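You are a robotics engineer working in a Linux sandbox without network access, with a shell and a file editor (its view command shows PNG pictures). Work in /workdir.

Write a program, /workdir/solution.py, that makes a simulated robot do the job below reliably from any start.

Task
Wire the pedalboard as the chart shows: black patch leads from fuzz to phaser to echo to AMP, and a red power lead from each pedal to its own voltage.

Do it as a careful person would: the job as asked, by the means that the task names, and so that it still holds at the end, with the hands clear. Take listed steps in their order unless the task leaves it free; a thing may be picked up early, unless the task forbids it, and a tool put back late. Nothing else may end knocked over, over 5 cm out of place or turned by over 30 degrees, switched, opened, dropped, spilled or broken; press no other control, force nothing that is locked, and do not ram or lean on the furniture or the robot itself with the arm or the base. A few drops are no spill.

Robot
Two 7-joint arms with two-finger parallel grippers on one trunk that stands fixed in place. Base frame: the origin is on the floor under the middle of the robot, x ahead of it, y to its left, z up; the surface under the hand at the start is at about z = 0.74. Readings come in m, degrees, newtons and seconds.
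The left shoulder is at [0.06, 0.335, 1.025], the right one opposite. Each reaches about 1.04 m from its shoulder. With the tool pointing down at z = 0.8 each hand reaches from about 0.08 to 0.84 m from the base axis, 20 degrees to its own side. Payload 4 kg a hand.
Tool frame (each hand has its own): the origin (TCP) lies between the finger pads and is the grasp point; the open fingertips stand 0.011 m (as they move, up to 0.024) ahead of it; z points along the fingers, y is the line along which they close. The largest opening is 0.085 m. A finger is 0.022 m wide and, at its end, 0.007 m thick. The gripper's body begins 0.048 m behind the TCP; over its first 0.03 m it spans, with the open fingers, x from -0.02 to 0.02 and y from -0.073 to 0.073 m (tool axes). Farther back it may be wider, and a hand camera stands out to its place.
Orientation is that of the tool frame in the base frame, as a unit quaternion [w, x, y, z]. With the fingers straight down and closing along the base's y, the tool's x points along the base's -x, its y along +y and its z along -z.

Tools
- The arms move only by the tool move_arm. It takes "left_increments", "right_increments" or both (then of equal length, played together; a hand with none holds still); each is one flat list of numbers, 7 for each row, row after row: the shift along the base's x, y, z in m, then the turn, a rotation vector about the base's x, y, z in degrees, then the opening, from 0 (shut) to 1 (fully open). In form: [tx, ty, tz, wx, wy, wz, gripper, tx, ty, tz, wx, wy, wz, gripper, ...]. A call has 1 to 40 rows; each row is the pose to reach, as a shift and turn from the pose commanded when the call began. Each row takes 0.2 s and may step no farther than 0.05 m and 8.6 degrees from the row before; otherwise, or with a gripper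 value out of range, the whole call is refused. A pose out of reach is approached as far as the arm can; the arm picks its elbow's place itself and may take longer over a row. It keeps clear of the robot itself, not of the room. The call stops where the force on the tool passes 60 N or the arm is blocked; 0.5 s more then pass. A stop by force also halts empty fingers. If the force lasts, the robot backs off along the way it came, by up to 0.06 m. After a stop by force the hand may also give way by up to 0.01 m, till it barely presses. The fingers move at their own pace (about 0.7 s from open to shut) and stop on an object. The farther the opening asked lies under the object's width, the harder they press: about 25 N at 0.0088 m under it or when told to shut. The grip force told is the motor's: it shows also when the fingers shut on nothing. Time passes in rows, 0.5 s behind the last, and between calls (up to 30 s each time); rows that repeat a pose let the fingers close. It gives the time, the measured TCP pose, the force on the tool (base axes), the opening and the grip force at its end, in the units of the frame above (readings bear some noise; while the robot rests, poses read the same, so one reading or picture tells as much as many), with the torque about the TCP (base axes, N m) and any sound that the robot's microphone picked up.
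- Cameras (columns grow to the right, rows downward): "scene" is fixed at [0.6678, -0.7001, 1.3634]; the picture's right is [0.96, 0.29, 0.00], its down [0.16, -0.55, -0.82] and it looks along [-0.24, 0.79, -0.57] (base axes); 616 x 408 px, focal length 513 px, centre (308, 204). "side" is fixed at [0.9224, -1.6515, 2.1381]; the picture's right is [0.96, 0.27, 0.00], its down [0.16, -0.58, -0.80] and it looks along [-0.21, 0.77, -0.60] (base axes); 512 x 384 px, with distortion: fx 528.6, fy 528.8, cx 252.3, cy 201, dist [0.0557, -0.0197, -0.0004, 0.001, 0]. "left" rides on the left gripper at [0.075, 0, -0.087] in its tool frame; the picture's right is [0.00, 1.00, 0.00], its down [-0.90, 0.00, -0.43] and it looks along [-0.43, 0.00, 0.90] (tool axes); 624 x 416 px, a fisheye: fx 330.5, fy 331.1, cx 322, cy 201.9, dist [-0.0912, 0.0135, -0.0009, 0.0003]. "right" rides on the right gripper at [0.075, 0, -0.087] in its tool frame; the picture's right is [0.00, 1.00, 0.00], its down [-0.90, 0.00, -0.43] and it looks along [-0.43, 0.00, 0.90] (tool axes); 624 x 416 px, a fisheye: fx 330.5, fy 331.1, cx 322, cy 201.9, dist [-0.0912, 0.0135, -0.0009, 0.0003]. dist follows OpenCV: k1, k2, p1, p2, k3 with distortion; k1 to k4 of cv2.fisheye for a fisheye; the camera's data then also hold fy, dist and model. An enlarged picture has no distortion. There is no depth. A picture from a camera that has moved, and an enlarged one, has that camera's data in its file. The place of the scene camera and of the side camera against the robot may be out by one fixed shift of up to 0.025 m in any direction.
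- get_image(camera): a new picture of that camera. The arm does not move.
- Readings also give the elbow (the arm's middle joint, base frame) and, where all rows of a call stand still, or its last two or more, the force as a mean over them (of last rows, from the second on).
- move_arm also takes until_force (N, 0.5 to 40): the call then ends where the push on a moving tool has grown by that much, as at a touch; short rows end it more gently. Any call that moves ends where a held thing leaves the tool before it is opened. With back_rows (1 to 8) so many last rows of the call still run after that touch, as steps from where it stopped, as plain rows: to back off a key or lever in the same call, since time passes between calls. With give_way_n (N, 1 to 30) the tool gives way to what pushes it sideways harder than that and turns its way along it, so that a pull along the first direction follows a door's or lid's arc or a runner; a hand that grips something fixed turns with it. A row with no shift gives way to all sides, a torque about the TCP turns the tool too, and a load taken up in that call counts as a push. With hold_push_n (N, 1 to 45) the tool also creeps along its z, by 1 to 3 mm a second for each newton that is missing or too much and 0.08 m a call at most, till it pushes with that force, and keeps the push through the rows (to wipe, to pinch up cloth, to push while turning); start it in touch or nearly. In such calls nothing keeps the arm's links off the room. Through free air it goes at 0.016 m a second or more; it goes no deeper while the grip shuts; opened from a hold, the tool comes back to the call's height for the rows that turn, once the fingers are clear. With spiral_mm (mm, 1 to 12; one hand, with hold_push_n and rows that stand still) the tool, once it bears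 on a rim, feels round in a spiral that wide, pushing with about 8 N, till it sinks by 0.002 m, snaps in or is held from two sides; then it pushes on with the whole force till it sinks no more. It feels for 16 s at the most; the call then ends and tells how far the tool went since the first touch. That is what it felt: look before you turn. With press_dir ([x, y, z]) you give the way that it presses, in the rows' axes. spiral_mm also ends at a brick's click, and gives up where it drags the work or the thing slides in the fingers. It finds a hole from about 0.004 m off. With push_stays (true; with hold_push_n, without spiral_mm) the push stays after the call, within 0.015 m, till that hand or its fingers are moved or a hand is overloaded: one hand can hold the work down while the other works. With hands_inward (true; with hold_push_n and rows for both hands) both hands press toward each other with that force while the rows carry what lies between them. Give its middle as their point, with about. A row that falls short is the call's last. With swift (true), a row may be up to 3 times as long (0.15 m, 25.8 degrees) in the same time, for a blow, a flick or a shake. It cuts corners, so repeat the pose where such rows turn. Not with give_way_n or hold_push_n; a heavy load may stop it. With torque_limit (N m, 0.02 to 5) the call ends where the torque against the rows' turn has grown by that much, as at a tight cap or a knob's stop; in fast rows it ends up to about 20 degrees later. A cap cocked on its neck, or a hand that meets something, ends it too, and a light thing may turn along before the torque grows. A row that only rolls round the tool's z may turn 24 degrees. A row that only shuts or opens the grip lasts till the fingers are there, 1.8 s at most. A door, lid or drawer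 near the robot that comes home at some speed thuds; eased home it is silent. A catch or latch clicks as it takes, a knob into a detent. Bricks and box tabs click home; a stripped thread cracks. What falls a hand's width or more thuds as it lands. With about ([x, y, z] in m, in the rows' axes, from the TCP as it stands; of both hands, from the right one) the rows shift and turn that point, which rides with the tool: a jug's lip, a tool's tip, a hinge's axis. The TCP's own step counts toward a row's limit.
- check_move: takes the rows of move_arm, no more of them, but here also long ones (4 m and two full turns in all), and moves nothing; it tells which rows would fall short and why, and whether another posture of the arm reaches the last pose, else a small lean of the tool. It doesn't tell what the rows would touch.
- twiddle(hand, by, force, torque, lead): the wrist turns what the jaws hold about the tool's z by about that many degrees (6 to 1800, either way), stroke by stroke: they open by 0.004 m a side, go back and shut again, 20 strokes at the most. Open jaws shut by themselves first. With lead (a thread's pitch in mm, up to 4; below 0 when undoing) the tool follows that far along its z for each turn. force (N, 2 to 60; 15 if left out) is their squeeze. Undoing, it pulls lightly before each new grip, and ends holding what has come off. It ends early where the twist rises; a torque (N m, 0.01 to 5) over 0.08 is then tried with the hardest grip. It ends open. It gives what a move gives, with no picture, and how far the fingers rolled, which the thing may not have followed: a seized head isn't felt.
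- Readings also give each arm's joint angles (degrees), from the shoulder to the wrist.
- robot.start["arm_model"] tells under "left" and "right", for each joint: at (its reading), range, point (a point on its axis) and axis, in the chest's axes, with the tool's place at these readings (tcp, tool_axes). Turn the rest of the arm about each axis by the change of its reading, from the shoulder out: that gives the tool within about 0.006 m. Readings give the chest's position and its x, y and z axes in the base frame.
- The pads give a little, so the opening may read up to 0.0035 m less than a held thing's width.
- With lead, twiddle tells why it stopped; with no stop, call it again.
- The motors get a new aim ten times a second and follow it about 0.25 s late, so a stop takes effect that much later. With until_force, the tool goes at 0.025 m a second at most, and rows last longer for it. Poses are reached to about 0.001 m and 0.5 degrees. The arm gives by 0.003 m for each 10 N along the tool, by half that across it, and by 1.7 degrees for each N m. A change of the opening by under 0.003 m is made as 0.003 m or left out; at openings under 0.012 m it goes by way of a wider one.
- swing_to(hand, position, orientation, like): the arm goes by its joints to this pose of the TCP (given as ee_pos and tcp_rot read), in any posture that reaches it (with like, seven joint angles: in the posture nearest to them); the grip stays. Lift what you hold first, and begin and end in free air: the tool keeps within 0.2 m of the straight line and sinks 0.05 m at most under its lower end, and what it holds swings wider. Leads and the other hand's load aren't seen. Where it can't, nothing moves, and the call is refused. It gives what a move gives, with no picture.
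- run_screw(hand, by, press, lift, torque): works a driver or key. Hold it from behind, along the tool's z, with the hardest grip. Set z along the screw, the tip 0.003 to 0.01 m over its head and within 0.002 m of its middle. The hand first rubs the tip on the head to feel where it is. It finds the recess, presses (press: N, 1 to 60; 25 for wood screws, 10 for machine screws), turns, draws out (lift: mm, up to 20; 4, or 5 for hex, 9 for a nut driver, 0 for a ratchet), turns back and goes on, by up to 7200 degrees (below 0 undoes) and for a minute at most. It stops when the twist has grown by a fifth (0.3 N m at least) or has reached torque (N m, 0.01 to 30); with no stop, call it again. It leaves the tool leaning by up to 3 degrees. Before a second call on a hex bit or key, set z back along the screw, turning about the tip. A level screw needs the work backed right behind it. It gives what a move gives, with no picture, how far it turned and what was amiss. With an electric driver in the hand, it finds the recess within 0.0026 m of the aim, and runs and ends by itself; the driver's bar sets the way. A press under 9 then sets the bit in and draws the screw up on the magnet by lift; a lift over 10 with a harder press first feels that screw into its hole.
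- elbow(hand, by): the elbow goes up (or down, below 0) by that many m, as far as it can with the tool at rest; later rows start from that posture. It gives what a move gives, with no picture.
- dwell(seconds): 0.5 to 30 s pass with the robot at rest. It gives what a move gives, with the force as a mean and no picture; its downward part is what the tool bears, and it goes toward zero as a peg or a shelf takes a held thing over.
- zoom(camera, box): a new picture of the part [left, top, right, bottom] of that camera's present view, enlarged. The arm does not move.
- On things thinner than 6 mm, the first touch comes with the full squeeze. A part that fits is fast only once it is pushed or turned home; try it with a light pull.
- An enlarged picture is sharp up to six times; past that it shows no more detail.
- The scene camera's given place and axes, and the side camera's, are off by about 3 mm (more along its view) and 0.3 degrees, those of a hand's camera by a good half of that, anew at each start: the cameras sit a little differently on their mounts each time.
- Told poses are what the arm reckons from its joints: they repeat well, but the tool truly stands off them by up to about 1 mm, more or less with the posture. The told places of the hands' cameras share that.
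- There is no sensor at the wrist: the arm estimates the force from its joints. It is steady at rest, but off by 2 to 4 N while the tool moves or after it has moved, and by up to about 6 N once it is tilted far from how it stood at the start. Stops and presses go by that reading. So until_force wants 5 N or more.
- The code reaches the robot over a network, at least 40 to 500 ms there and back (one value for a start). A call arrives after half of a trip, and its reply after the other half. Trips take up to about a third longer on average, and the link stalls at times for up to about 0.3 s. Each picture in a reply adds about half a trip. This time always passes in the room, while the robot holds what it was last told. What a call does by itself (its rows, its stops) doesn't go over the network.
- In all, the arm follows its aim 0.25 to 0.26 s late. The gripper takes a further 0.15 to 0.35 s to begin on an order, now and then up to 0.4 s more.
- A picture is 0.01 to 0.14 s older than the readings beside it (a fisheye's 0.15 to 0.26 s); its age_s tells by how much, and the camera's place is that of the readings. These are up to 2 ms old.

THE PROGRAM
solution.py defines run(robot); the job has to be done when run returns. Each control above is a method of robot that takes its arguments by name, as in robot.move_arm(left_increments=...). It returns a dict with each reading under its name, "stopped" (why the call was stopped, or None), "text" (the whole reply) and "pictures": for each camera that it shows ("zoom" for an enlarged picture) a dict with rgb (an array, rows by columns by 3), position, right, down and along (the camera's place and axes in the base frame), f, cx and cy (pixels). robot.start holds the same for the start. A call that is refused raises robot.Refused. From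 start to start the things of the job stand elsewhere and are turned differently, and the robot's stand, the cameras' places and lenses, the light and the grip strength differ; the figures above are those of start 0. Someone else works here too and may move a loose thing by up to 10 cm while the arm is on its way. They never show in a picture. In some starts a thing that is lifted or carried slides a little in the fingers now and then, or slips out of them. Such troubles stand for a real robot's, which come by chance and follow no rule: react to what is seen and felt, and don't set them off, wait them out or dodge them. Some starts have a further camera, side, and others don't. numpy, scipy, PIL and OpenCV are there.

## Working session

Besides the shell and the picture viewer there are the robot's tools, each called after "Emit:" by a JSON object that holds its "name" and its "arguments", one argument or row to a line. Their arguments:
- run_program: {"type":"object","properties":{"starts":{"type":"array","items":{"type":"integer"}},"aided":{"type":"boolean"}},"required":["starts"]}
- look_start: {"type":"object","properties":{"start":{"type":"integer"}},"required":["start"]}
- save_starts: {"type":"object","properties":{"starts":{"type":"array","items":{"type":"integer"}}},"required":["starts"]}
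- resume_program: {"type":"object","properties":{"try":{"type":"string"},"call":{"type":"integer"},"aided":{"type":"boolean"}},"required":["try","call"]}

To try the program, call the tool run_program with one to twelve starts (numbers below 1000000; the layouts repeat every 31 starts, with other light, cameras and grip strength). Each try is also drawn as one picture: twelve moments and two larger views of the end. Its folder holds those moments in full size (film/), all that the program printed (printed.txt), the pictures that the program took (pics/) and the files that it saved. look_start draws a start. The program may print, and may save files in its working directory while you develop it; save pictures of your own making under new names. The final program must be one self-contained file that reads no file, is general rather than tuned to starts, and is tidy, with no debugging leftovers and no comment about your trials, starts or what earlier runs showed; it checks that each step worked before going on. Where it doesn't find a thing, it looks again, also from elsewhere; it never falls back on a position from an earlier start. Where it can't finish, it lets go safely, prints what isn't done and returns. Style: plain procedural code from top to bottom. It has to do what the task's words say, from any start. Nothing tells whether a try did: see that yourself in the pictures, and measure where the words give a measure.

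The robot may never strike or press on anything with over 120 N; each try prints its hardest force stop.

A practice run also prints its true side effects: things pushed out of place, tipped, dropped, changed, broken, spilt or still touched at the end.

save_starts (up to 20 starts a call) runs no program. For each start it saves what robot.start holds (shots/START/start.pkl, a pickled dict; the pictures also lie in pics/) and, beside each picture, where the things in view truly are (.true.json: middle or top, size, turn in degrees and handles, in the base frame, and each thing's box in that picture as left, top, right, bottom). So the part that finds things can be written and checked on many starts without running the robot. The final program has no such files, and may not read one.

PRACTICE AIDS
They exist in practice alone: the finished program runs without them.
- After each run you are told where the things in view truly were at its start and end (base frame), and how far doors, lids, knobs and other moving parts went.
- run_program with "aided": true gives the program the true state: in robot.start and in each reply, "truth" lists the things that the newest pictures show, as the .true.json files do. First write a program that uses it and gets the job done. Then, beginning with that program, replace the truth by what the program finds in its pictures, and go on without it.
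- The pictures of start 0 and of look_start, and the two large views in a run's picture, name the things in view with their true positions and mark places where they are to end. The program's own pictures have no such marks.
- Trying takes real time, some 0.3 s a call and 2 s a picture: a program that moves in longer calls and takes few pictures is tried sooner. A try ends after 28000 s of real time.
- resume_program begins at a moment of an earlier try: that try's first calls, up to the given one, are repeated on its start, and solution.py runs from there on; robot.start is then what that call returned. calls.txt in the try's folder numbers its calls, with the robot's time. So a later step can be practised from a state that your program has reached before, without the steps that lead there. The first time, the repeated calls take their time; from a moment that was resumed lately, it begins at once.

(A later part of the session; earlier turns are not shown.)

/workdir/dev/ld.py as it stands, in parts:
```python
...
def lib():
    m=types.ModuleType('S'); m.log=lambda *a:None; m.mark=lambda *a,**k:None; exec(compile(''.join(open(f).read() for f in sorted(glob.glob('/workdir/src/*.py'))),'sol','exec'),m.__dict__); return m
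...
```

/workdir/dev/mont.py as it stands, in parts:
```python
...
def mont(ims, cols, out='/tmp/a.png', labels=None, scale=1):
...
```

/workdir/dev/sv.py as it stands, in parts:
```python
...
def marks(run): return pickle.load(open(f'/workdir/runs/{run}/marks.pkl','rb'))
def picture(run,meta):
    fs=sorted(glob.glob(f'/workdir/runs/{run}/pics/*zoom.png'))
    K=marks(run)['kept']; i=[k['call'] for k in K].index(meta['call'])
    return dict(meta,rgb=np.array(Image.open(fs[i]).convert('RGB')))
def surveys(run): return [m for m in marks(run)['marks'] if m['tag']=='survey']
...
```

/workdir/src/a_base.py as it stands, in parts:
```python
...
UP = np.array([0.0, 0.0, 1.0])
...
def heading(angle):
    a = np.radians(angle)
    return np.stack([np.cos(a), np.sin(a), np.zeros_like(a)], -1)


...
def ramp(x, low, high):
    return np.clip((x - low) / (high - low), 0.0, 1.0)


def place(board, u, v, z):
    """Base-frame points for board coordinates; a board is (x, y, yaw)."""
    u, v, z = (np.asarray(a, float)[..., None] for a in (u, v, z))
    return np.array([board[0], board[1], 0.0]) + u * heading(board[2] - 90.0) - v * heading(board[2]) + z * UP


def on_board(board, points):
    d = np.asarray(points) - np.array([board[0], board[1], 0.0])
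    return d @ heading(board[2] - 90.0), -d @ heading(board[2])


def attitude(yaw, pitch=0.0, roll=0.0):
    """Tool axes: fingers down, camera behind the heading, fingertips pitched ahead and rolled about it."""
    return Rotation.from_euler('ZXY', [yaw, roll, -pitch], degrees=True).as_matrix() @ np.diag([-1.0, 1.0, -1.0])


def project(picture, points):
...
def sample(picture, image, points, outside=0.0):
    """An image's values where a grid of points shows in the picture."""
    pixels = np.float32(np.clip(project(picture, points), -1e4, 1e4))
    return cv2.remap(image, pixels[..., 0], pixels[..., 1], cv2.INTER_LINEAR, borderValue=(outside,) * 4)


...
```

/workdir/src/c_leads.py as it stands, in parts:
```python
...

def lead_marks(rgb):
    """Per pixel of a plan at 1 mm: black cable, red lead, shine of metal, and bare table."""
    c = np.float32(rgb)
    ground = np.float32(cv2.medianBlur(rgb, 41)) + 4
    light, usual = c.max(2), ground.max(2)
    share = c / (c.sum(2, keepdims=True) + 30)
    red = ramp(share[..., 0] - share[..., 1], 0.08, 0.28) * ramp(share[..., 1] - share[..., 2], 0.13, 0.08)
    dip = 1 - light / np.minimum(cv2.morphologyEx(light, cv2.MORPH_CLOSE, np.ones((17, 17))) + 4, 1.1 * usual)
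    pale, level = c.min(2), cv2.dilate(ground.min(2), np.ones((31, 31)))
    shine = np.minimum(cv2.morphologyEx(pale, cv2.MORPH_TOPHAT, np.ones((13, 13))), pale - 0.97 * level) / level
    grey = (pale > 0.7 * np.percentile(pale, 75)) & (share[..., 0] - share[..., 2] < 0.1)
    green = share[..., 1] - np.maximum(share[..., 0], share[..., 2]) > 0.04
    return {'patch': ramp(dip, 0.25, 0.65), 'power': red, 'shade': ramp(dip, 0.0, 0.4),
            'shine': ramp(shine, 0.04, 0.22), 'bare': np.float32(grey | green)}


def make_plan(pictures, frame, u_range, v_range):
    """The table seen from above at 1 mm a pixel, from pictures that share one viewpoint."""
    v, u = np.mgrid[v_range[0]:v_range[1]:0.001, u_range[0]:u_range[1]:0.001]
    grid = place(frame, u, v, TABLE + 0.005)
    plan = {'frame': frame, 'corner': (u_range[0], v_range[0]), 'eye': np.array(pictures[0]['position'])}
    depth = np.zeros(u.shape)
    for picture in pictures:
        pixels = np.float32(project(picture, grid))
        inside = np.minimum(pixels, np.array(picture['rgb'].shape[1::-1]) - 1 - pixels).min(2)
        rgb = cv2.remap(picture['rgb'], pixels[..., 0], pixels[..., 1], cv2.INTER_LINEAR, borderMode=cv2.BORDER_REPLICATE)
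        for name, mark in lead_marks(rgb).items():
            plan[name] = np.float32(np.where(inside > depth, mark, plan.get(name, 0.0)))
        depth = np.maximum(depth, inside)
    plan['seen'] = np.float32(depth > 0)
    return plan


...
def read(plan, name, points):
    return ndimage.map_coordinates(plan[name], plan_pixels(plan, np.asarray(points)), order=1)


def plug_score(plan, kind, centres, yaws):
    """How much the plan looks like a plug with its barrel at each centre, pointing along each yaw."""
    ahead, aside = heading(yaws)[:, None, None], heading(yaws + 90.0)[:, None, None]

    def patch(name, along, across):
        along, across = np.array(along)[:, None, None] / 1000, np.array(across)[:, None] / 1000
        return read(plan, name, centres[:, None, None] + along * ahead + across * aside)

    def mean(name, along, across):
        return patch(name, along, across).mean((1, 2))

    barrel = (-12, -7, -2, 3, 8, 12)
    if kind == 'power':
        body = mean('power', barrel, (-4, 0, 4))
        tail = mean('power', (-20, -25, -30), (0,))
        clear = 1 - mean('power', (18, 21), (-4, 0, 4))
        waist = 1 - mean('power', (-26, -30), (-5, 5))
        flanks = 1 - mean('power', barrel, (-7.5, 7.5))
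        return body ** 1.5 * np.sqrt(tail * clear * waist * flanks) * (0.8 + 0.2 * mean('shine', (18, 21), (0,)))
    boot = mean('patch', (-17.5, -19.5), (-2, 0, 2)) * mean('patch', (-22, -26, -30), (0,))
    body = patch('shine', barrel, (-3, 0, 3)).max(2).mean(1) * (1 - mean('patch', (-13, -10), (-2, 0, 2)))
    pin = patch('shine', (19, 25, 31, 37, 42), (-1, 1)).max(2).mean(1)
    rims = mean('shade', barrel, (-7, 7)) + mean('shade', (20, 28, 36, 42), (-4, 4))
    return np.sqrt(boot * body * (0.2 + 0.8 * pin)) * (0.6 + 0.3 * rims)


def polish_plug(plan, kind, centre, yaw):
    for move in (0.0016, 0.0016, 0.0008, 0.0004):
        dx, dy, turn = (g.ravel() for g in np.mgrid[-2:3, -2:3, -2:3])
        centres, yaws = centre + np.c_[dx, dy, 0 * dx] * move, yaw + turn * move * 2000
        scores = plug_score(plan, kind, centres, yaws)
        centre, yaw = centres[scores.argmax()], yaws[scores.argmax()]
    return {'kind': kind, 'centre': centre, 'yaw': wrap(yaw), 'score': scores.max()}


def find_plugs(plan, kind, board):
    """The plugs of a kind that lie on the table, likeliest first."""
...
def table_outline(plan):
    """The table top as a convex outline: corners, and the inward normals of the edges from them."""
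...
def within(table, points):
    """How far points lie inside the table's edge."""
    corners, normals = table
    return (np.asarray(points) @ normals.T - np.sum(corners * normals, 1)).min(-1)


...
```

View /tmp/a.png

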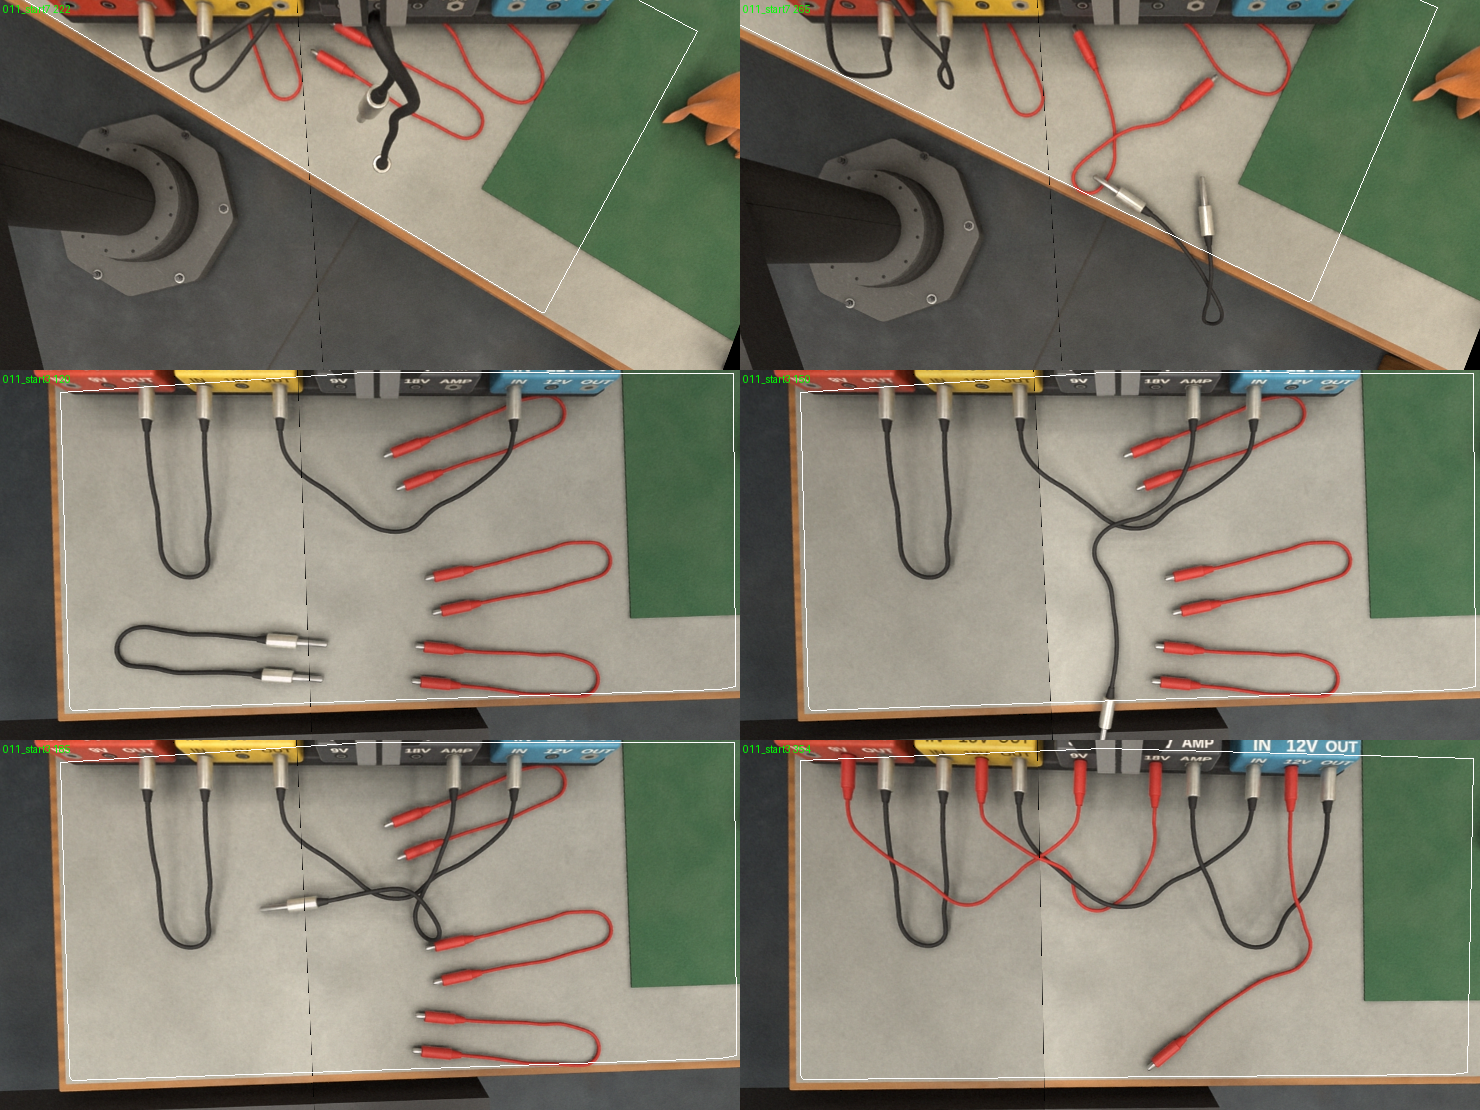

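```bash
cd /workdir/dev; grep '\] survey' ../runs/011_start3/log.txt | cut -c1-60 | paste - - -; cat > an2.py <<'E'
from sv import *
S=lib(); ims=[]
for run,c in (('011_start3',308),('011_start3',354),('011_start7',297)):
    m=min(surveys(run),key=lambda m:abs(m['call']-c)); b=m['board']
    for p in m['pics']:
        P=picture(run,p); im=P['rgb'].copy()
        for mid in S.PEDALS:
            u,v,z=np.meshgrid([mid-.0495,mid+.0495],[-.0995,-.0005],S.BOX_Z)
            cv2.polylines(im,[np.int32(cv2.convexHull(np.float32(S.project(P,S.place(b,u.ravel(),v.ravel(),z.ravel())))))],True,(0,255,0))
        ims.append(im)
mont([ims[i] for i in (0,2,4,1,3,5)],3,scale=.8)
E
python3 an2.py
```

```text
[11] survey [ 0.4996 -0.0832 -1.688 ] 0.46 38.8	[37] survey [ 0.4994 -0.0833 -1.6583] 0.47 80.7	[64] survey [ 0.4996 -0.0833 -1.6341] 0.46 123.0
[91] survey [ 0.4998 -0.0833 -1.6742] 0.47 165.3	[120] survey [ 0.4997 -0.0828 -1.6032] 0.45 205.9	[150] survey [ 0.4998 -0.0832 -1.6179] 0.43 250.5
[163] survey [ 0.4997 -0.083  -1.6144] 0.45 281.4	[169] survey [ 0.4998 -0.0831 -1.6028] 0.43 295.0	[175] survey [ 0.5    -0.083  -1.6175] 0.43 308.4
[185] survey [ 0.4996 -0.0826 -1.6937] 0.41 330.2	[197] survey [ 0.4997 -0.0832 -1.6053] 0.45 355.9	[226] survey [ 0.4997 -0.0834 -1.4903] 0.42 400.0
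[250] survey [ 0.5    -0.0835 -1.4133] 0.43 437.7	[263] survey [ 0.4994 -0.0835 -1.4228] 0.42 467.0	[286] survey [ 0.4991 -0.084  -1.3989] 0.46 505.6
[308] survey [ 0.4998 -0.0833 -1.4793] 0.43 541.4	[331] survey [ 0.4998 -0.0834 -1.4872] 0.45 578.0	[354] survey [ 0.4992 -0.0836 -0.1714] 0.37 614.7
[377] survey [ 0.5001 -0.0839 -0.2695] 0.41 651.0		
```

View /tmp/a.png

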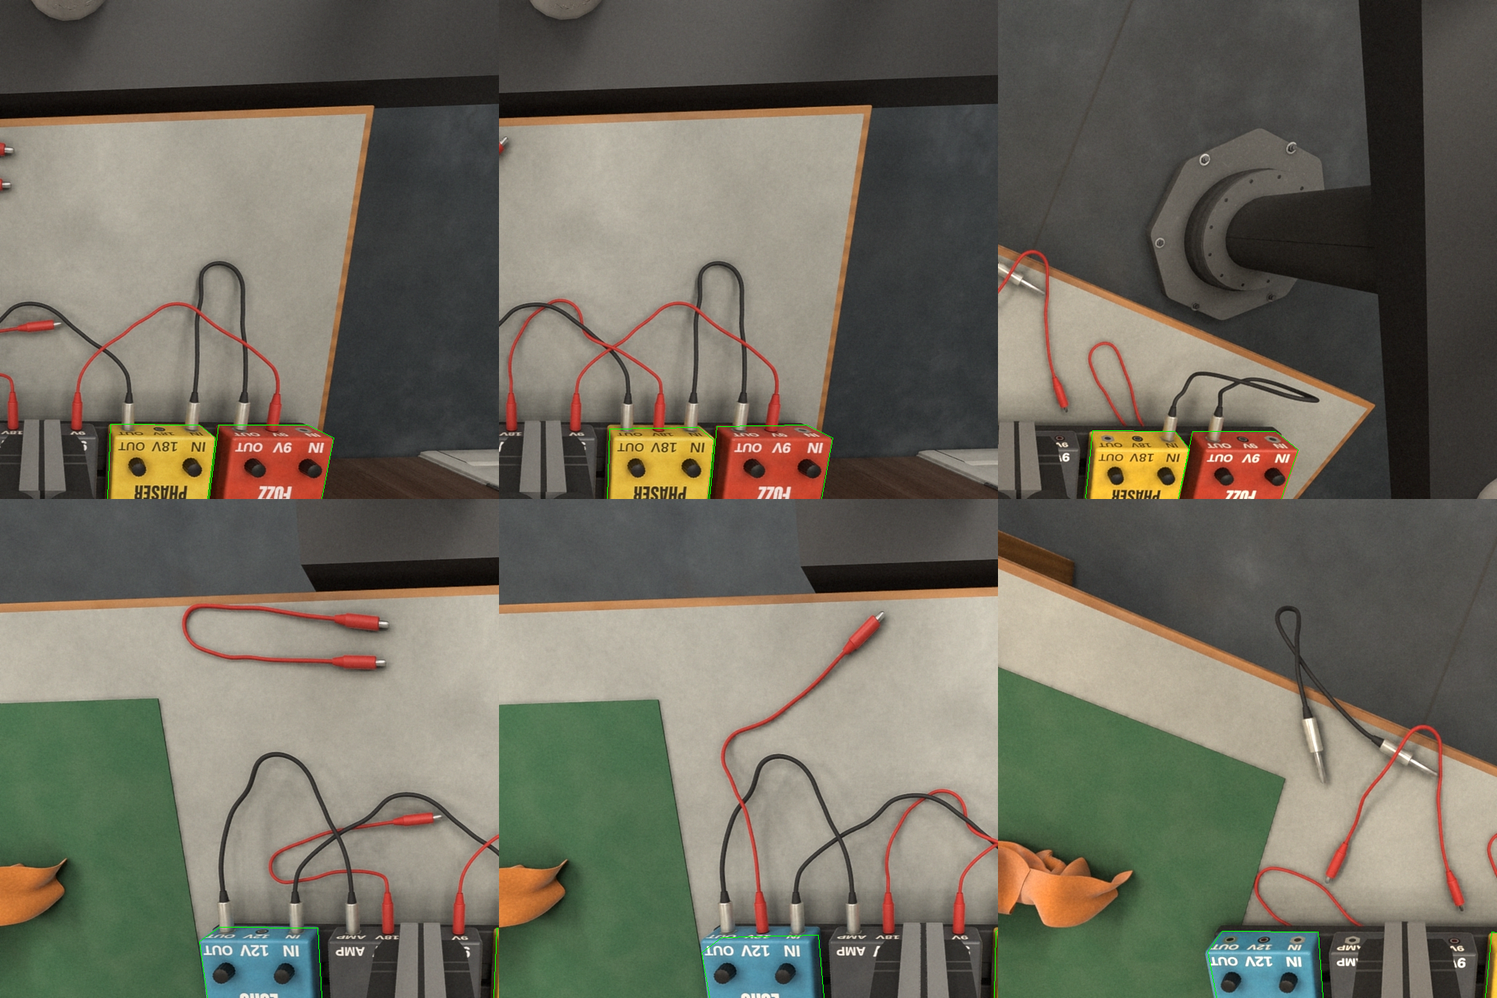

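```bash
cd /workdir/dev; cat > ds.py <<'E'
"""dataset of surveys: plan + true loose patch plug centres"""
from sv import *
def each(runs,step=1):
    for run in runs:
        try: ms=surveys(run)
        except Exception: continue
        for m in ms[::step]:
            yield run,m,[picture(run,p) for p in m['pics']]
def true_plugs(m,kind):
    T=[t for p in m['pics'] for t in (p['truth'] or []) if t['name']==kind+' plug']; out=[]
    for t in T:
        c=np.array(t['centre'])
        if not any(np.linalg.norm(c-o)<.003 for o in out): out.append(c)
    return out
E
cat > an3.py <<'E'
from ds import *
S=lib(); ims=[];lab=[];seen=[]
for run,m,P in each(['011_start0','011_start3','011_start7','011_start21']):
    b=m['board']; plan=None
    for c in true_plugs(m,'patch'):
        if c[2]>.76 or c[2]<.74 or any(r==run and np.linalg.norm(c-o)<.004 for r,o in seen): continue
        seen.append((run,c))
        if plan is None: plan=S.make_plan(P,b,(-0.1,0.64),(-0.03,0.34))
        yaws=np.arange(0,360,4.); sc=S.plug_score(plan,'patch',c-0.01*S.heading(yaws),yaws); y=yaws[sc.argmax()]
        p=S.polish_plug(plan,'patch',c-0.01*S.heading(y),y)
        if p['score']>.9 and len(seen)%3: continue
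        a,s=np.mgrid[-.04:.055:.0004,-.018:.018:.0004]; G=p['centre']+a[...,None]*S.heading(p['yaw'])+s[...,None]*S.heading(p['yaw']+90)
        im=max((S.sample(q,q['rgb'],G) for q in P),key=lambda i:(i.min(2)>0).sum()); ims.append(im); lab.append('%s %.2f'%(run[9:],p['score']))
print(len(ims)); mont(ims[:64],16,labels=lab[:64])
E
python3 an3.py
```

```text
40
```

View /tmp/a.png

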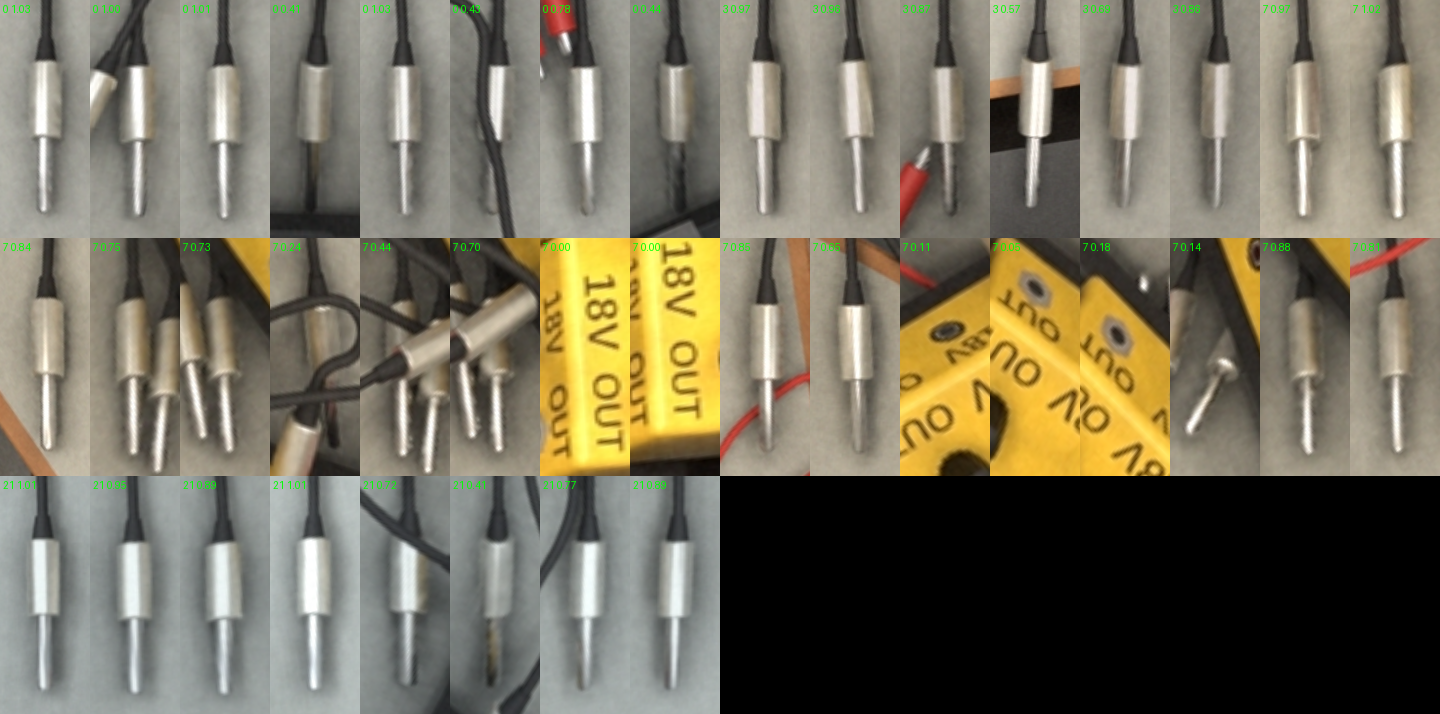

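```bash
cd /workdir/dev; cat > an4.py <<'E'
from ds import *
S=lib()
for run in sys.argv[1:]:
    M=marks(run)['marks']; o=[];c=[]
    for m in M:
        T=m['pics'][0]['truth'] or []
        if m['tag']=='socket':
            p,R=m['pics'][0]['tool']; T=[t for t in T if t['name']==m['kind']+' plug']
            if not T: continue
            t=min(T,key=lambda t:np.linalg.norm(np.array(t['centre'])-p-R[:,2]*.018))
            if np.linalg.norm(np.array(t['centre'])-p)<.04: o.append('%s%.0f/%.0f'%(m['kind'][1],t['centre'][2]*1000-786,t['tilt']))
        if m['tag']=='close':
            k=m['plug']['kind']; T=[np.array(t['centre']) for t in T if t['name']==k+' plug']
            if not T: continue
            t=min(T,key=lambda t:np.linalg.norm(t-m['seen']['centre'])); off=.01 if k=='patch' else -.00025
            e=[((q['centre']+off*S.heading(q['yaw'])-t)@S.attitude(q['yaw'])*[-1000,1000,1])[:2] for q in (m['plug'],m['seen'])]
            if np.linalg.norm(e[1])<12: c.append('%s(%.0f,%.0f|%.0f,%.0f)'%(k[1],*e[0],*e[1]))
    print(run,' '.join(o)); print('   ',' '.join(c))
E
python3 an4.py 011_start0 011_start3 011_start7 011_start21
```

```text
011_start0 a0/90 a0/90 a0/90 a0/90 a2/93 o0/90 o0/89 o0/90 o0/91
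    a(-1,0|2,1) a(-1,-1|2,1) a(-2,-1|2,1) a(-1,0|2,1) a(-3,1|2,1) a(-1,-1|2,0) a(0,1|4,-0) a(1,1|4,0) a(-0,0|2,1) a(-1,1|3,1) a(-1,-1|2,1) a(-1,-1|1,-0) o(-1,0|2,0) o(1,1|1,2) o(-2,-1|3,-1) o(1,0|2,1)
011_start3 a0/90 a0/90 a0/90 a0/90 a0/90 a0/84 o0/90 o1/90 o1/90 o0/90
    a(-2,-3|-1,0) a(-1,-4|-1,0) a(-3,-4|-2,-0) a(-4,-1|-1,0) a(-2,-4|-1,-0) a(4,4|3,-1) a(3,4|3,-1) a(4,2|2,-1) o(1,2|1,-1) o(2,3|-1,-1) o(2,4|0,-2) o(2,3|-1,-1)
011_start7 a1/90 a-1/90 a-11/110 a1/90 a1/93 a2/89 o0/90 o1/90 o-1/90 o0/91 o0/91 o1/91 o0/92 o1/94 o-1/90 o1/95 o0/90 o1/90 o1/91 o0/98 o0/90 o3/98 o0/90 o0/90
    a(0,2|3,1) a(1,2|4,1) a(-0,-1|2,1) a(0,2|4,1) o(-2,-0|4,2) o(1,1|1,-0) o(2,-0|2,2) o(-0,-0|6,2) o(-1,-0|2,2) o(-2,-0|4,2) o(0,-1|1,2) o(-0,-2|3,1) o(-1,-1|2,3) o(0,0|2,0)
011_start21 a1/90 a-1/90 a-1/92 a-1/90 a-1/91 a0/90 a1/90 a1/90 a0/91 o-1/90 o0/90 o-1/90 o2/90
    a(-1,-1|2,-1) a(-1,-1|2,0) a(1,-1|2,0) a(0,-2|2,0) a(2,-0|2,1) a(-1,-1|2,-1) a(-1,1|1,-2) a(-0,0|2,-2) a(-2,2|1,-1) o(-3,1|-0,-0) o(1,3|0,-0) o(-2,2|-0,-0) o(2,-2|3,-1)
```

```bash
cd /workdir; python3 - <<'E'
s=open('src/c_leads.py').read()
a=s.index("def lead_marks"); b=s.index("def make_plan")
s=s[:a]+'''def lead_marks(rgb):
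    """Per pixel of a plan at 1 mm: black cable, red lead, brightness against the ground, and bare table."""
    c = np.float32(rgb)
    ground = np.float32(cv2.medianBlur(rgb, 41)) + 4
    light, pale = c.max(2), c.min(2)
    share = c / (c.sum(2, keepdims=True) + 30)
    red = ramp(share[..., 0] - share[..., 1], 0.08, 0.28) * ramp(share[..., 1] - share[..., 2], 0.13, 0.08)
    dip = 1 - light / np.minimum(cv2.morphologyEx(light, cv2.MORPH_CLOSE, np.ones((17, 17))) + 4, 1.1 * ground.max(2))
    grey = (pale > 0.7 * np.percentile(pale, 75)) & (share[..., 0] - share[..., 2] < 0.1)
    green = share[..., 1] - np.maximum(share[..., 0], share[..., 2]) > 0.04
    return {'patch': ramp(dip, 0.25, 0.65), 'power': red, 'bare': np.float32(grey | green),
            'light': c[..., 1] / cv2.dilate(ground[..., 1], np.ones((31, 31)))}


'''+s[b:]
a=s.index("def plug_score"); b=s.index("def polish_plug")
s=s[:a]+'''def plug_score(plan, kind, centres, yaws):
    """How much the plan looks like a plug with its barrel at each centre, pointing along each yaw."""
    ahead, aside = heading(yaws)[:, None, None], heading(yaws + 90.0)[:, None, None]

    def spots(name, along, across, up=0.0):
        along, across = np.array(along)[:, None, None], np.array(across)[:, None]
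        return read(plan, name, centres[:, None, None] + (along * ahead + across * aside + up * UP) / 1000)

    def mean(*where):
        return spots(*where).mean((1, 2))

    def ridge(along, middle, sides, sign=1):
        top = (sign * spots('light', along, middle)).max(2)
        left, right = (ramp(top - (sign * spots('light', along, s * np.array(sides))).min(2), 0.04, 0.25) for s in (-1, 1))
        return np.sqrt(left * right).mean(1)

    barrel, pin = (-12, -7, -2, 3, 8, 12), (20, 26, 32, 38, 42)
    if kind == 'power':
        body = mean('power', barrel, (-4, 0, 4))
        tail = mean('power', (-20, -25, -30), (0,))
        clear = 1 - (mean('power', (17, 20), (-4, 0, 4), 3) + mean('power', (17, 20), (-4, 0, 4), -3)) / 2
        waist = 1 - mean('power', (-26, -30), (-5, 5))
        flanks = 1 - mean('power', barrel, (-7.5, 7.5))
        return body ** 1.5 * np.sqrt(tail * clear * waist * flanks) * (0.8 + 0.2 * ridge((18, 21), (0,), (4,)))
    boot = mean('patch', (-17, -19.5), (-2.5, 0, 2.5), 2) * mean('patch', (-22, -26, -30), (0,))
    metal = ramp(mean('light', (-13, -11), (-2, 0, 2), 5), 0.35, 0.75) * (1 - mean('power', barrel, (0,)))
    body = ridge(barrel, (-3, 0, 3), (7, 8.5)) * (0.5 + 0.5 * ramp(mean('light', barrel, (-4.5, 4.5)), 0.4, 0.8))
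    tip = np.maximum(ridge(pin, (-1.2, 1.2), (3.5, 5)), ridge(pin, (-2, 0, 2), (7,), -1) * (1 - mean('patch', (50, 54), (0,))))
    return np.sqrt(boot * metal * body * (0.2 + 0.8 * tip))


'''+s[b:]
open('src/c_leads.py','w').write(s)
E
cd dev; cat > ev1.py <<'E'
from ds import *
S=lib(); ims=[];lab=[]; tp=[];fp=[];seen=[];err=[]
kind=sys.argv[1]; off=.01 if kind=='patch' else 0
def crop(P,p):
    a,s=np.mgrid[-.04:.06:.0005,-.02:.02:.0005]; G=p['centre']+a[...,None]*S.heading(p['yaw'])+s[...,None]*S.heading(p['yaw']+90)
    return max((S.sample(q,q['rgb'],G) for q in P),key=lambda i:(i.min(2)>0).sum())
for run,m,P in each(sys.argv[2:],2):
    b=m['board']; plan=S.make_plan(P,b,(-0.1,0.64),(-0.03,0.34)); tab=m['table'] or S.table_outline(plan)
    T=true_plugs(m,kind); F=[p for p in S.find_plugs(plan,kind,b) if S.within(tab,p['centre'])>-.015]; used=set()
    for c in T:
        d=[np.linalg.norm((p['centre']+off*S.heading(p['yaw'])-c)[:2]) for p in F]
        hit=bool(d) and min(d)<.008
        if hit: used.add(int(np.argmin(d)))
        if c[2]>.755 or c[2]<.74 or S.on_board(b,c)[1]<.02 or any(r==run and np.linalg.norm(c-o)<.003 for r,o in seen): continue
        seen.append((run,c)); p=F[np.argmin(d)] if hit else dict(centre=c,yaw=0.,score=0); tp.append(p['score'])
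        if hit: err.append(((p['centre']+off*S.heading(p['yaw'])-c)@S.attitude(p['yaw'])*[-1000,1000,1])[:2])
        if p['score']<.7: ims.append(crop(P,p)); lab.append('T%s.%d\n%.2f'%(run[9:],m['call'],p['score']))
    for i,p in enumerate(F):
        if i not in used and p['score']>.4 and (kind=='patch' or len(T)==6):
            fp.append(p['score'])
            if p['score']>.5: ims.append(crop(P,p)); lab.append('F%s.%d\n%.2f'%(run[9:],m['call'],p['score']))
print('true',np.round(np.percentile(tp,[0,5,10,25,50,90]),2),len(tp),'false',np.round(sorted(fp)[::-1][:20],2),'err',np.mean(err,0),np.std(err,0))
mont(ims[:72],18,labels=lab[:72])
E
time python3 ev1.py patch 011_start0 011_start3 011_start7 011_start21
```

```text
true [0.   0.63 0.84 0.88 0.95 1.  ] 51 false [0.86 0.86 0.84 0.77 0.73 0.73 0.7  0.7  0.69 0.68 0.68 0.65 0.63 0.61
 0.61 0.61 0.61 0.61 0.61 0.61] err [-0.44138772 -0.87413283] [1.39475247 1.96822265]
real	1m36.577s
user	1m29.532s
sys	0m4.020s
```

View /tmp/a.png

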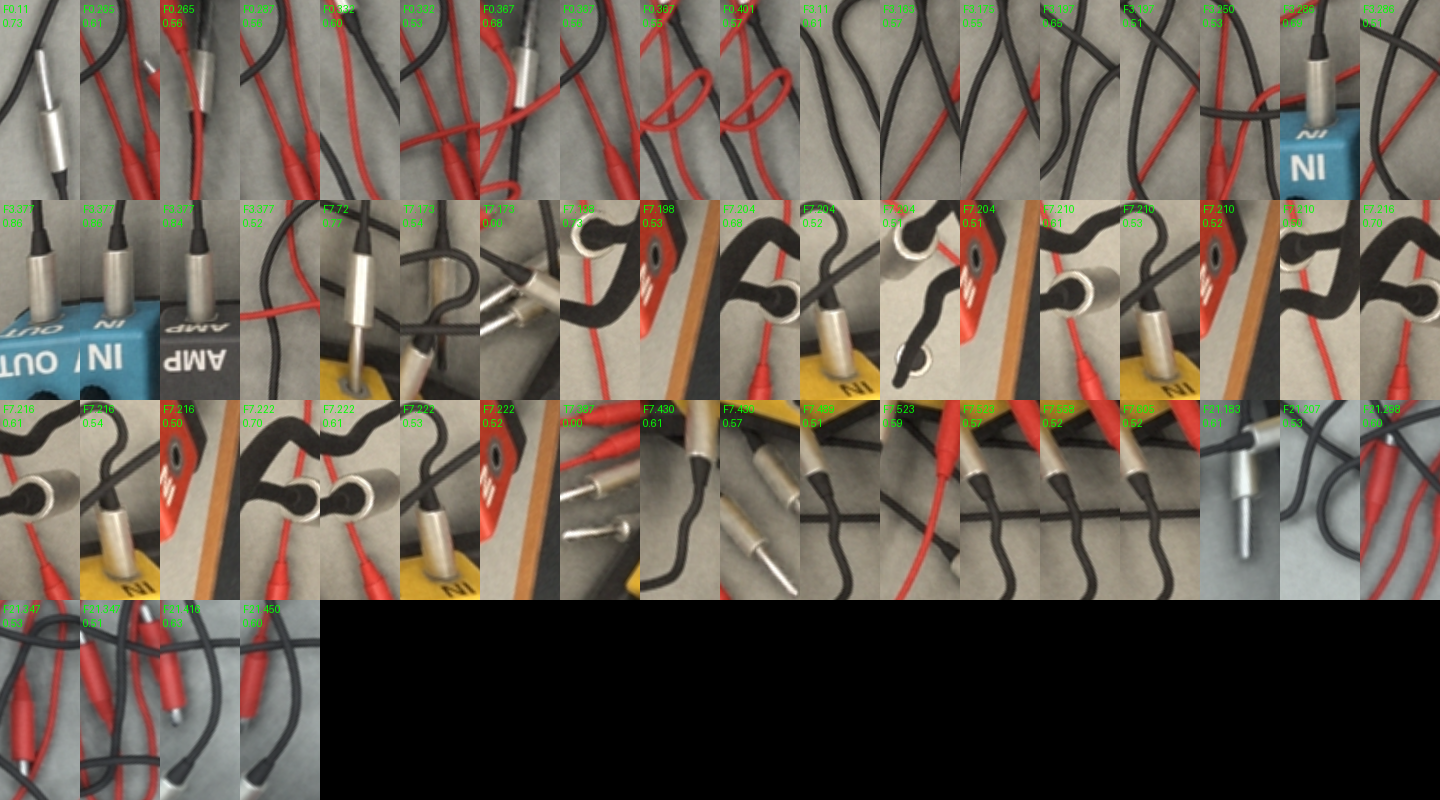

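```bash
cd /workdir; python3 - <<'E'
s=open('src/c_leads.py').read()
a=s.index("    def ridge"); b=s.index("    barrel, pin =")
s=s[:a]+'''    def ridge(along, middle, side):
        top, flanks = spots('light', along, middle).max(2), []
        for rim in (spots('light', along, s * np.array(side)).min(2) for s in (-1, 1)):
            flanks.append(ramp(top - rim, 0.04, 0.22) * (0.35 + 0.65 * ramp(rim / np.minimum(top, 1.0), 0.36, 0.5)))
        return np.sqrt(flanks[0] * flanks[1]).mean(1)

'''+s[b:]
a=s.index("    boot = mean("); b=s.index("def polish_plug")
s=s[:a]+'''    boot = mean('patch', (-17, -18.5), (-2.8, 0, 2.8), 2) ** 1.5 * mean('patch', (-22, -26, -30), (0,))
    metal = ramp(mean('light', (-13, -11), (-2, 0, 2), 5), 0.35, 0.75) * (1 - mean('power', barrel + pin, (0,)))
    body = ridge(barrel, (-3, 0, 3), (7, 8.5))
    dull = ramp(mean('light', pin, (-8, 8)) - mean('light', pin, (-2, 0, 2)), 0.04, 0.2) * (1 - mean('patch', (50, 54), (-3, 0, 3)))
    return np.sqrt(boot * metal * body * (0.15 + 0.85 * np.maximum(ridge(pin, (-1.2, 1.2), (3.5, 5)), 0.8 * dull)))


'''+s[b:]
open('src/c_leads.py','w').write(s)
E
cd dev; sed -i "s/if i not in used and p\['score'\]>.4 and/if i not in used and p['score']>.4 and S.on_board(b,p['centre'])[1]>.03 and not (run=='011_start7' and m['call']>165) and/" ev1.py; time python3 ev1.py patch 011_start0 011_start3 011_start7 011_start21
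```

```text
true [0. 0. 0. 0. 0. 0.] 51 false [] err nan nansol:377: RuntimeWarning: divide by zero encountered in divide
sol:377: RuntimeWarning: invalid value encountered in divide
numpy/_core/fromnumeric.py:3860: RuntimeWarning: Mean of empty slice.
  return _methods._mean(a, axis=axis, dtype=dtype,
numpy/_core/_methods.py:144: RuntimeWarning: invalid value encountered in scalar divide
  ret = ret.dtype.type(ret / rcount)
numpy/_core/_methods.py:222: RuntimeWarning: Degrees of freedom <= 0 for slice
  ret = _var(a, axis=axis, dtype=dtype, out=out, ddof=ddof,
numpy/_core/_methods.py:180: RuntimeWarning: invalid value encountered in divide
  arrmean = um.true_divide(arrmean, div, out=arrmean,
numpy/_core/_methods.py:214: RuntimeWarning: invalid value encountered in scalar divide
  ret = ret.dtype.type(ret / rcount)

real	1m25.531s
user	1m20.283s
sys	0m3.998s
```

View /tmp/a.png

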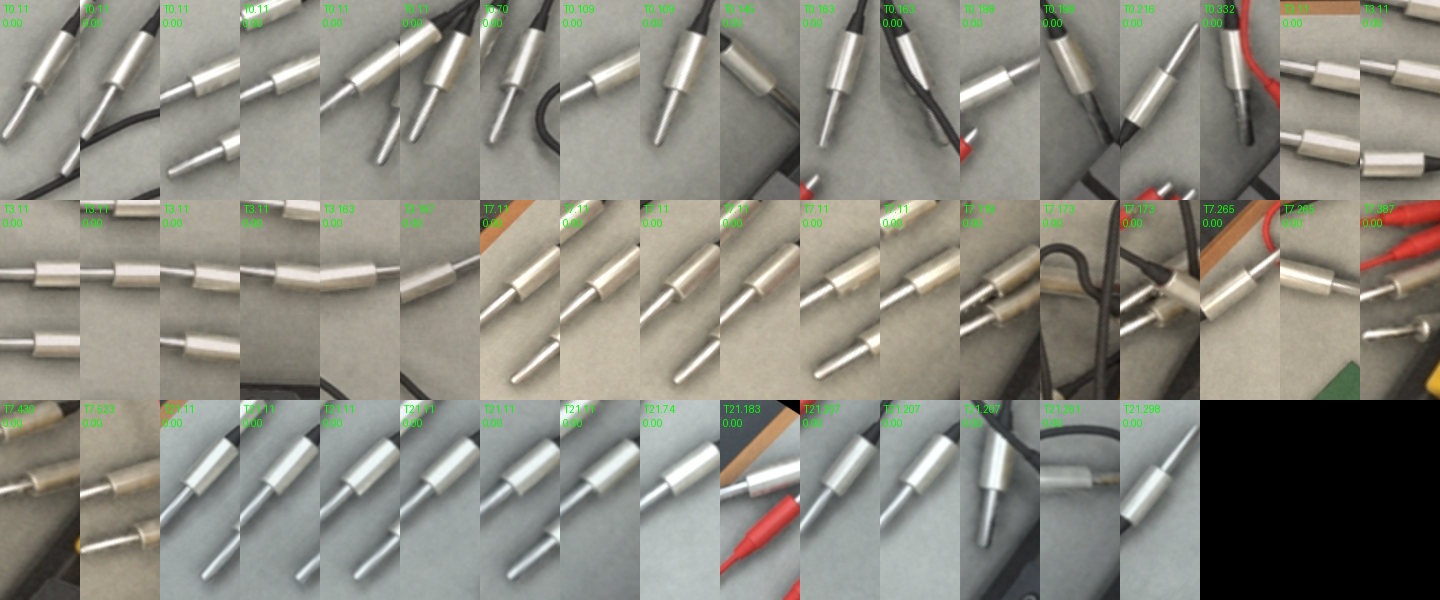

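```bash
cd /workdir; sed -i 's|ramp(rim / np.minimum(top, 1.0), 0.36, 0.5)|ramp(rim / np.clip(top, 0.5, 1.0), 0.36, 0.5)|' src/c_leads.py; cd dev; time python3 ev1.py patch 011_start0 011_start3 011_start7 011_start21
```

```text
true [0.   0.66 0.78 0.85 0.92 0.99] 51 false [0.58 0.55 0.53 0.53 0.5  0.49 0.49 0.49 0.48 0.48 0.48 0.48 0.47 0.46
 0.46 0.46 0.46 0.44 0.44 0.43] err [-0.11293065 -0.86618067] [1.56402265 1.90038033]
real	1m4.621s
user	1m2.488s
sys	0m2.467s
```

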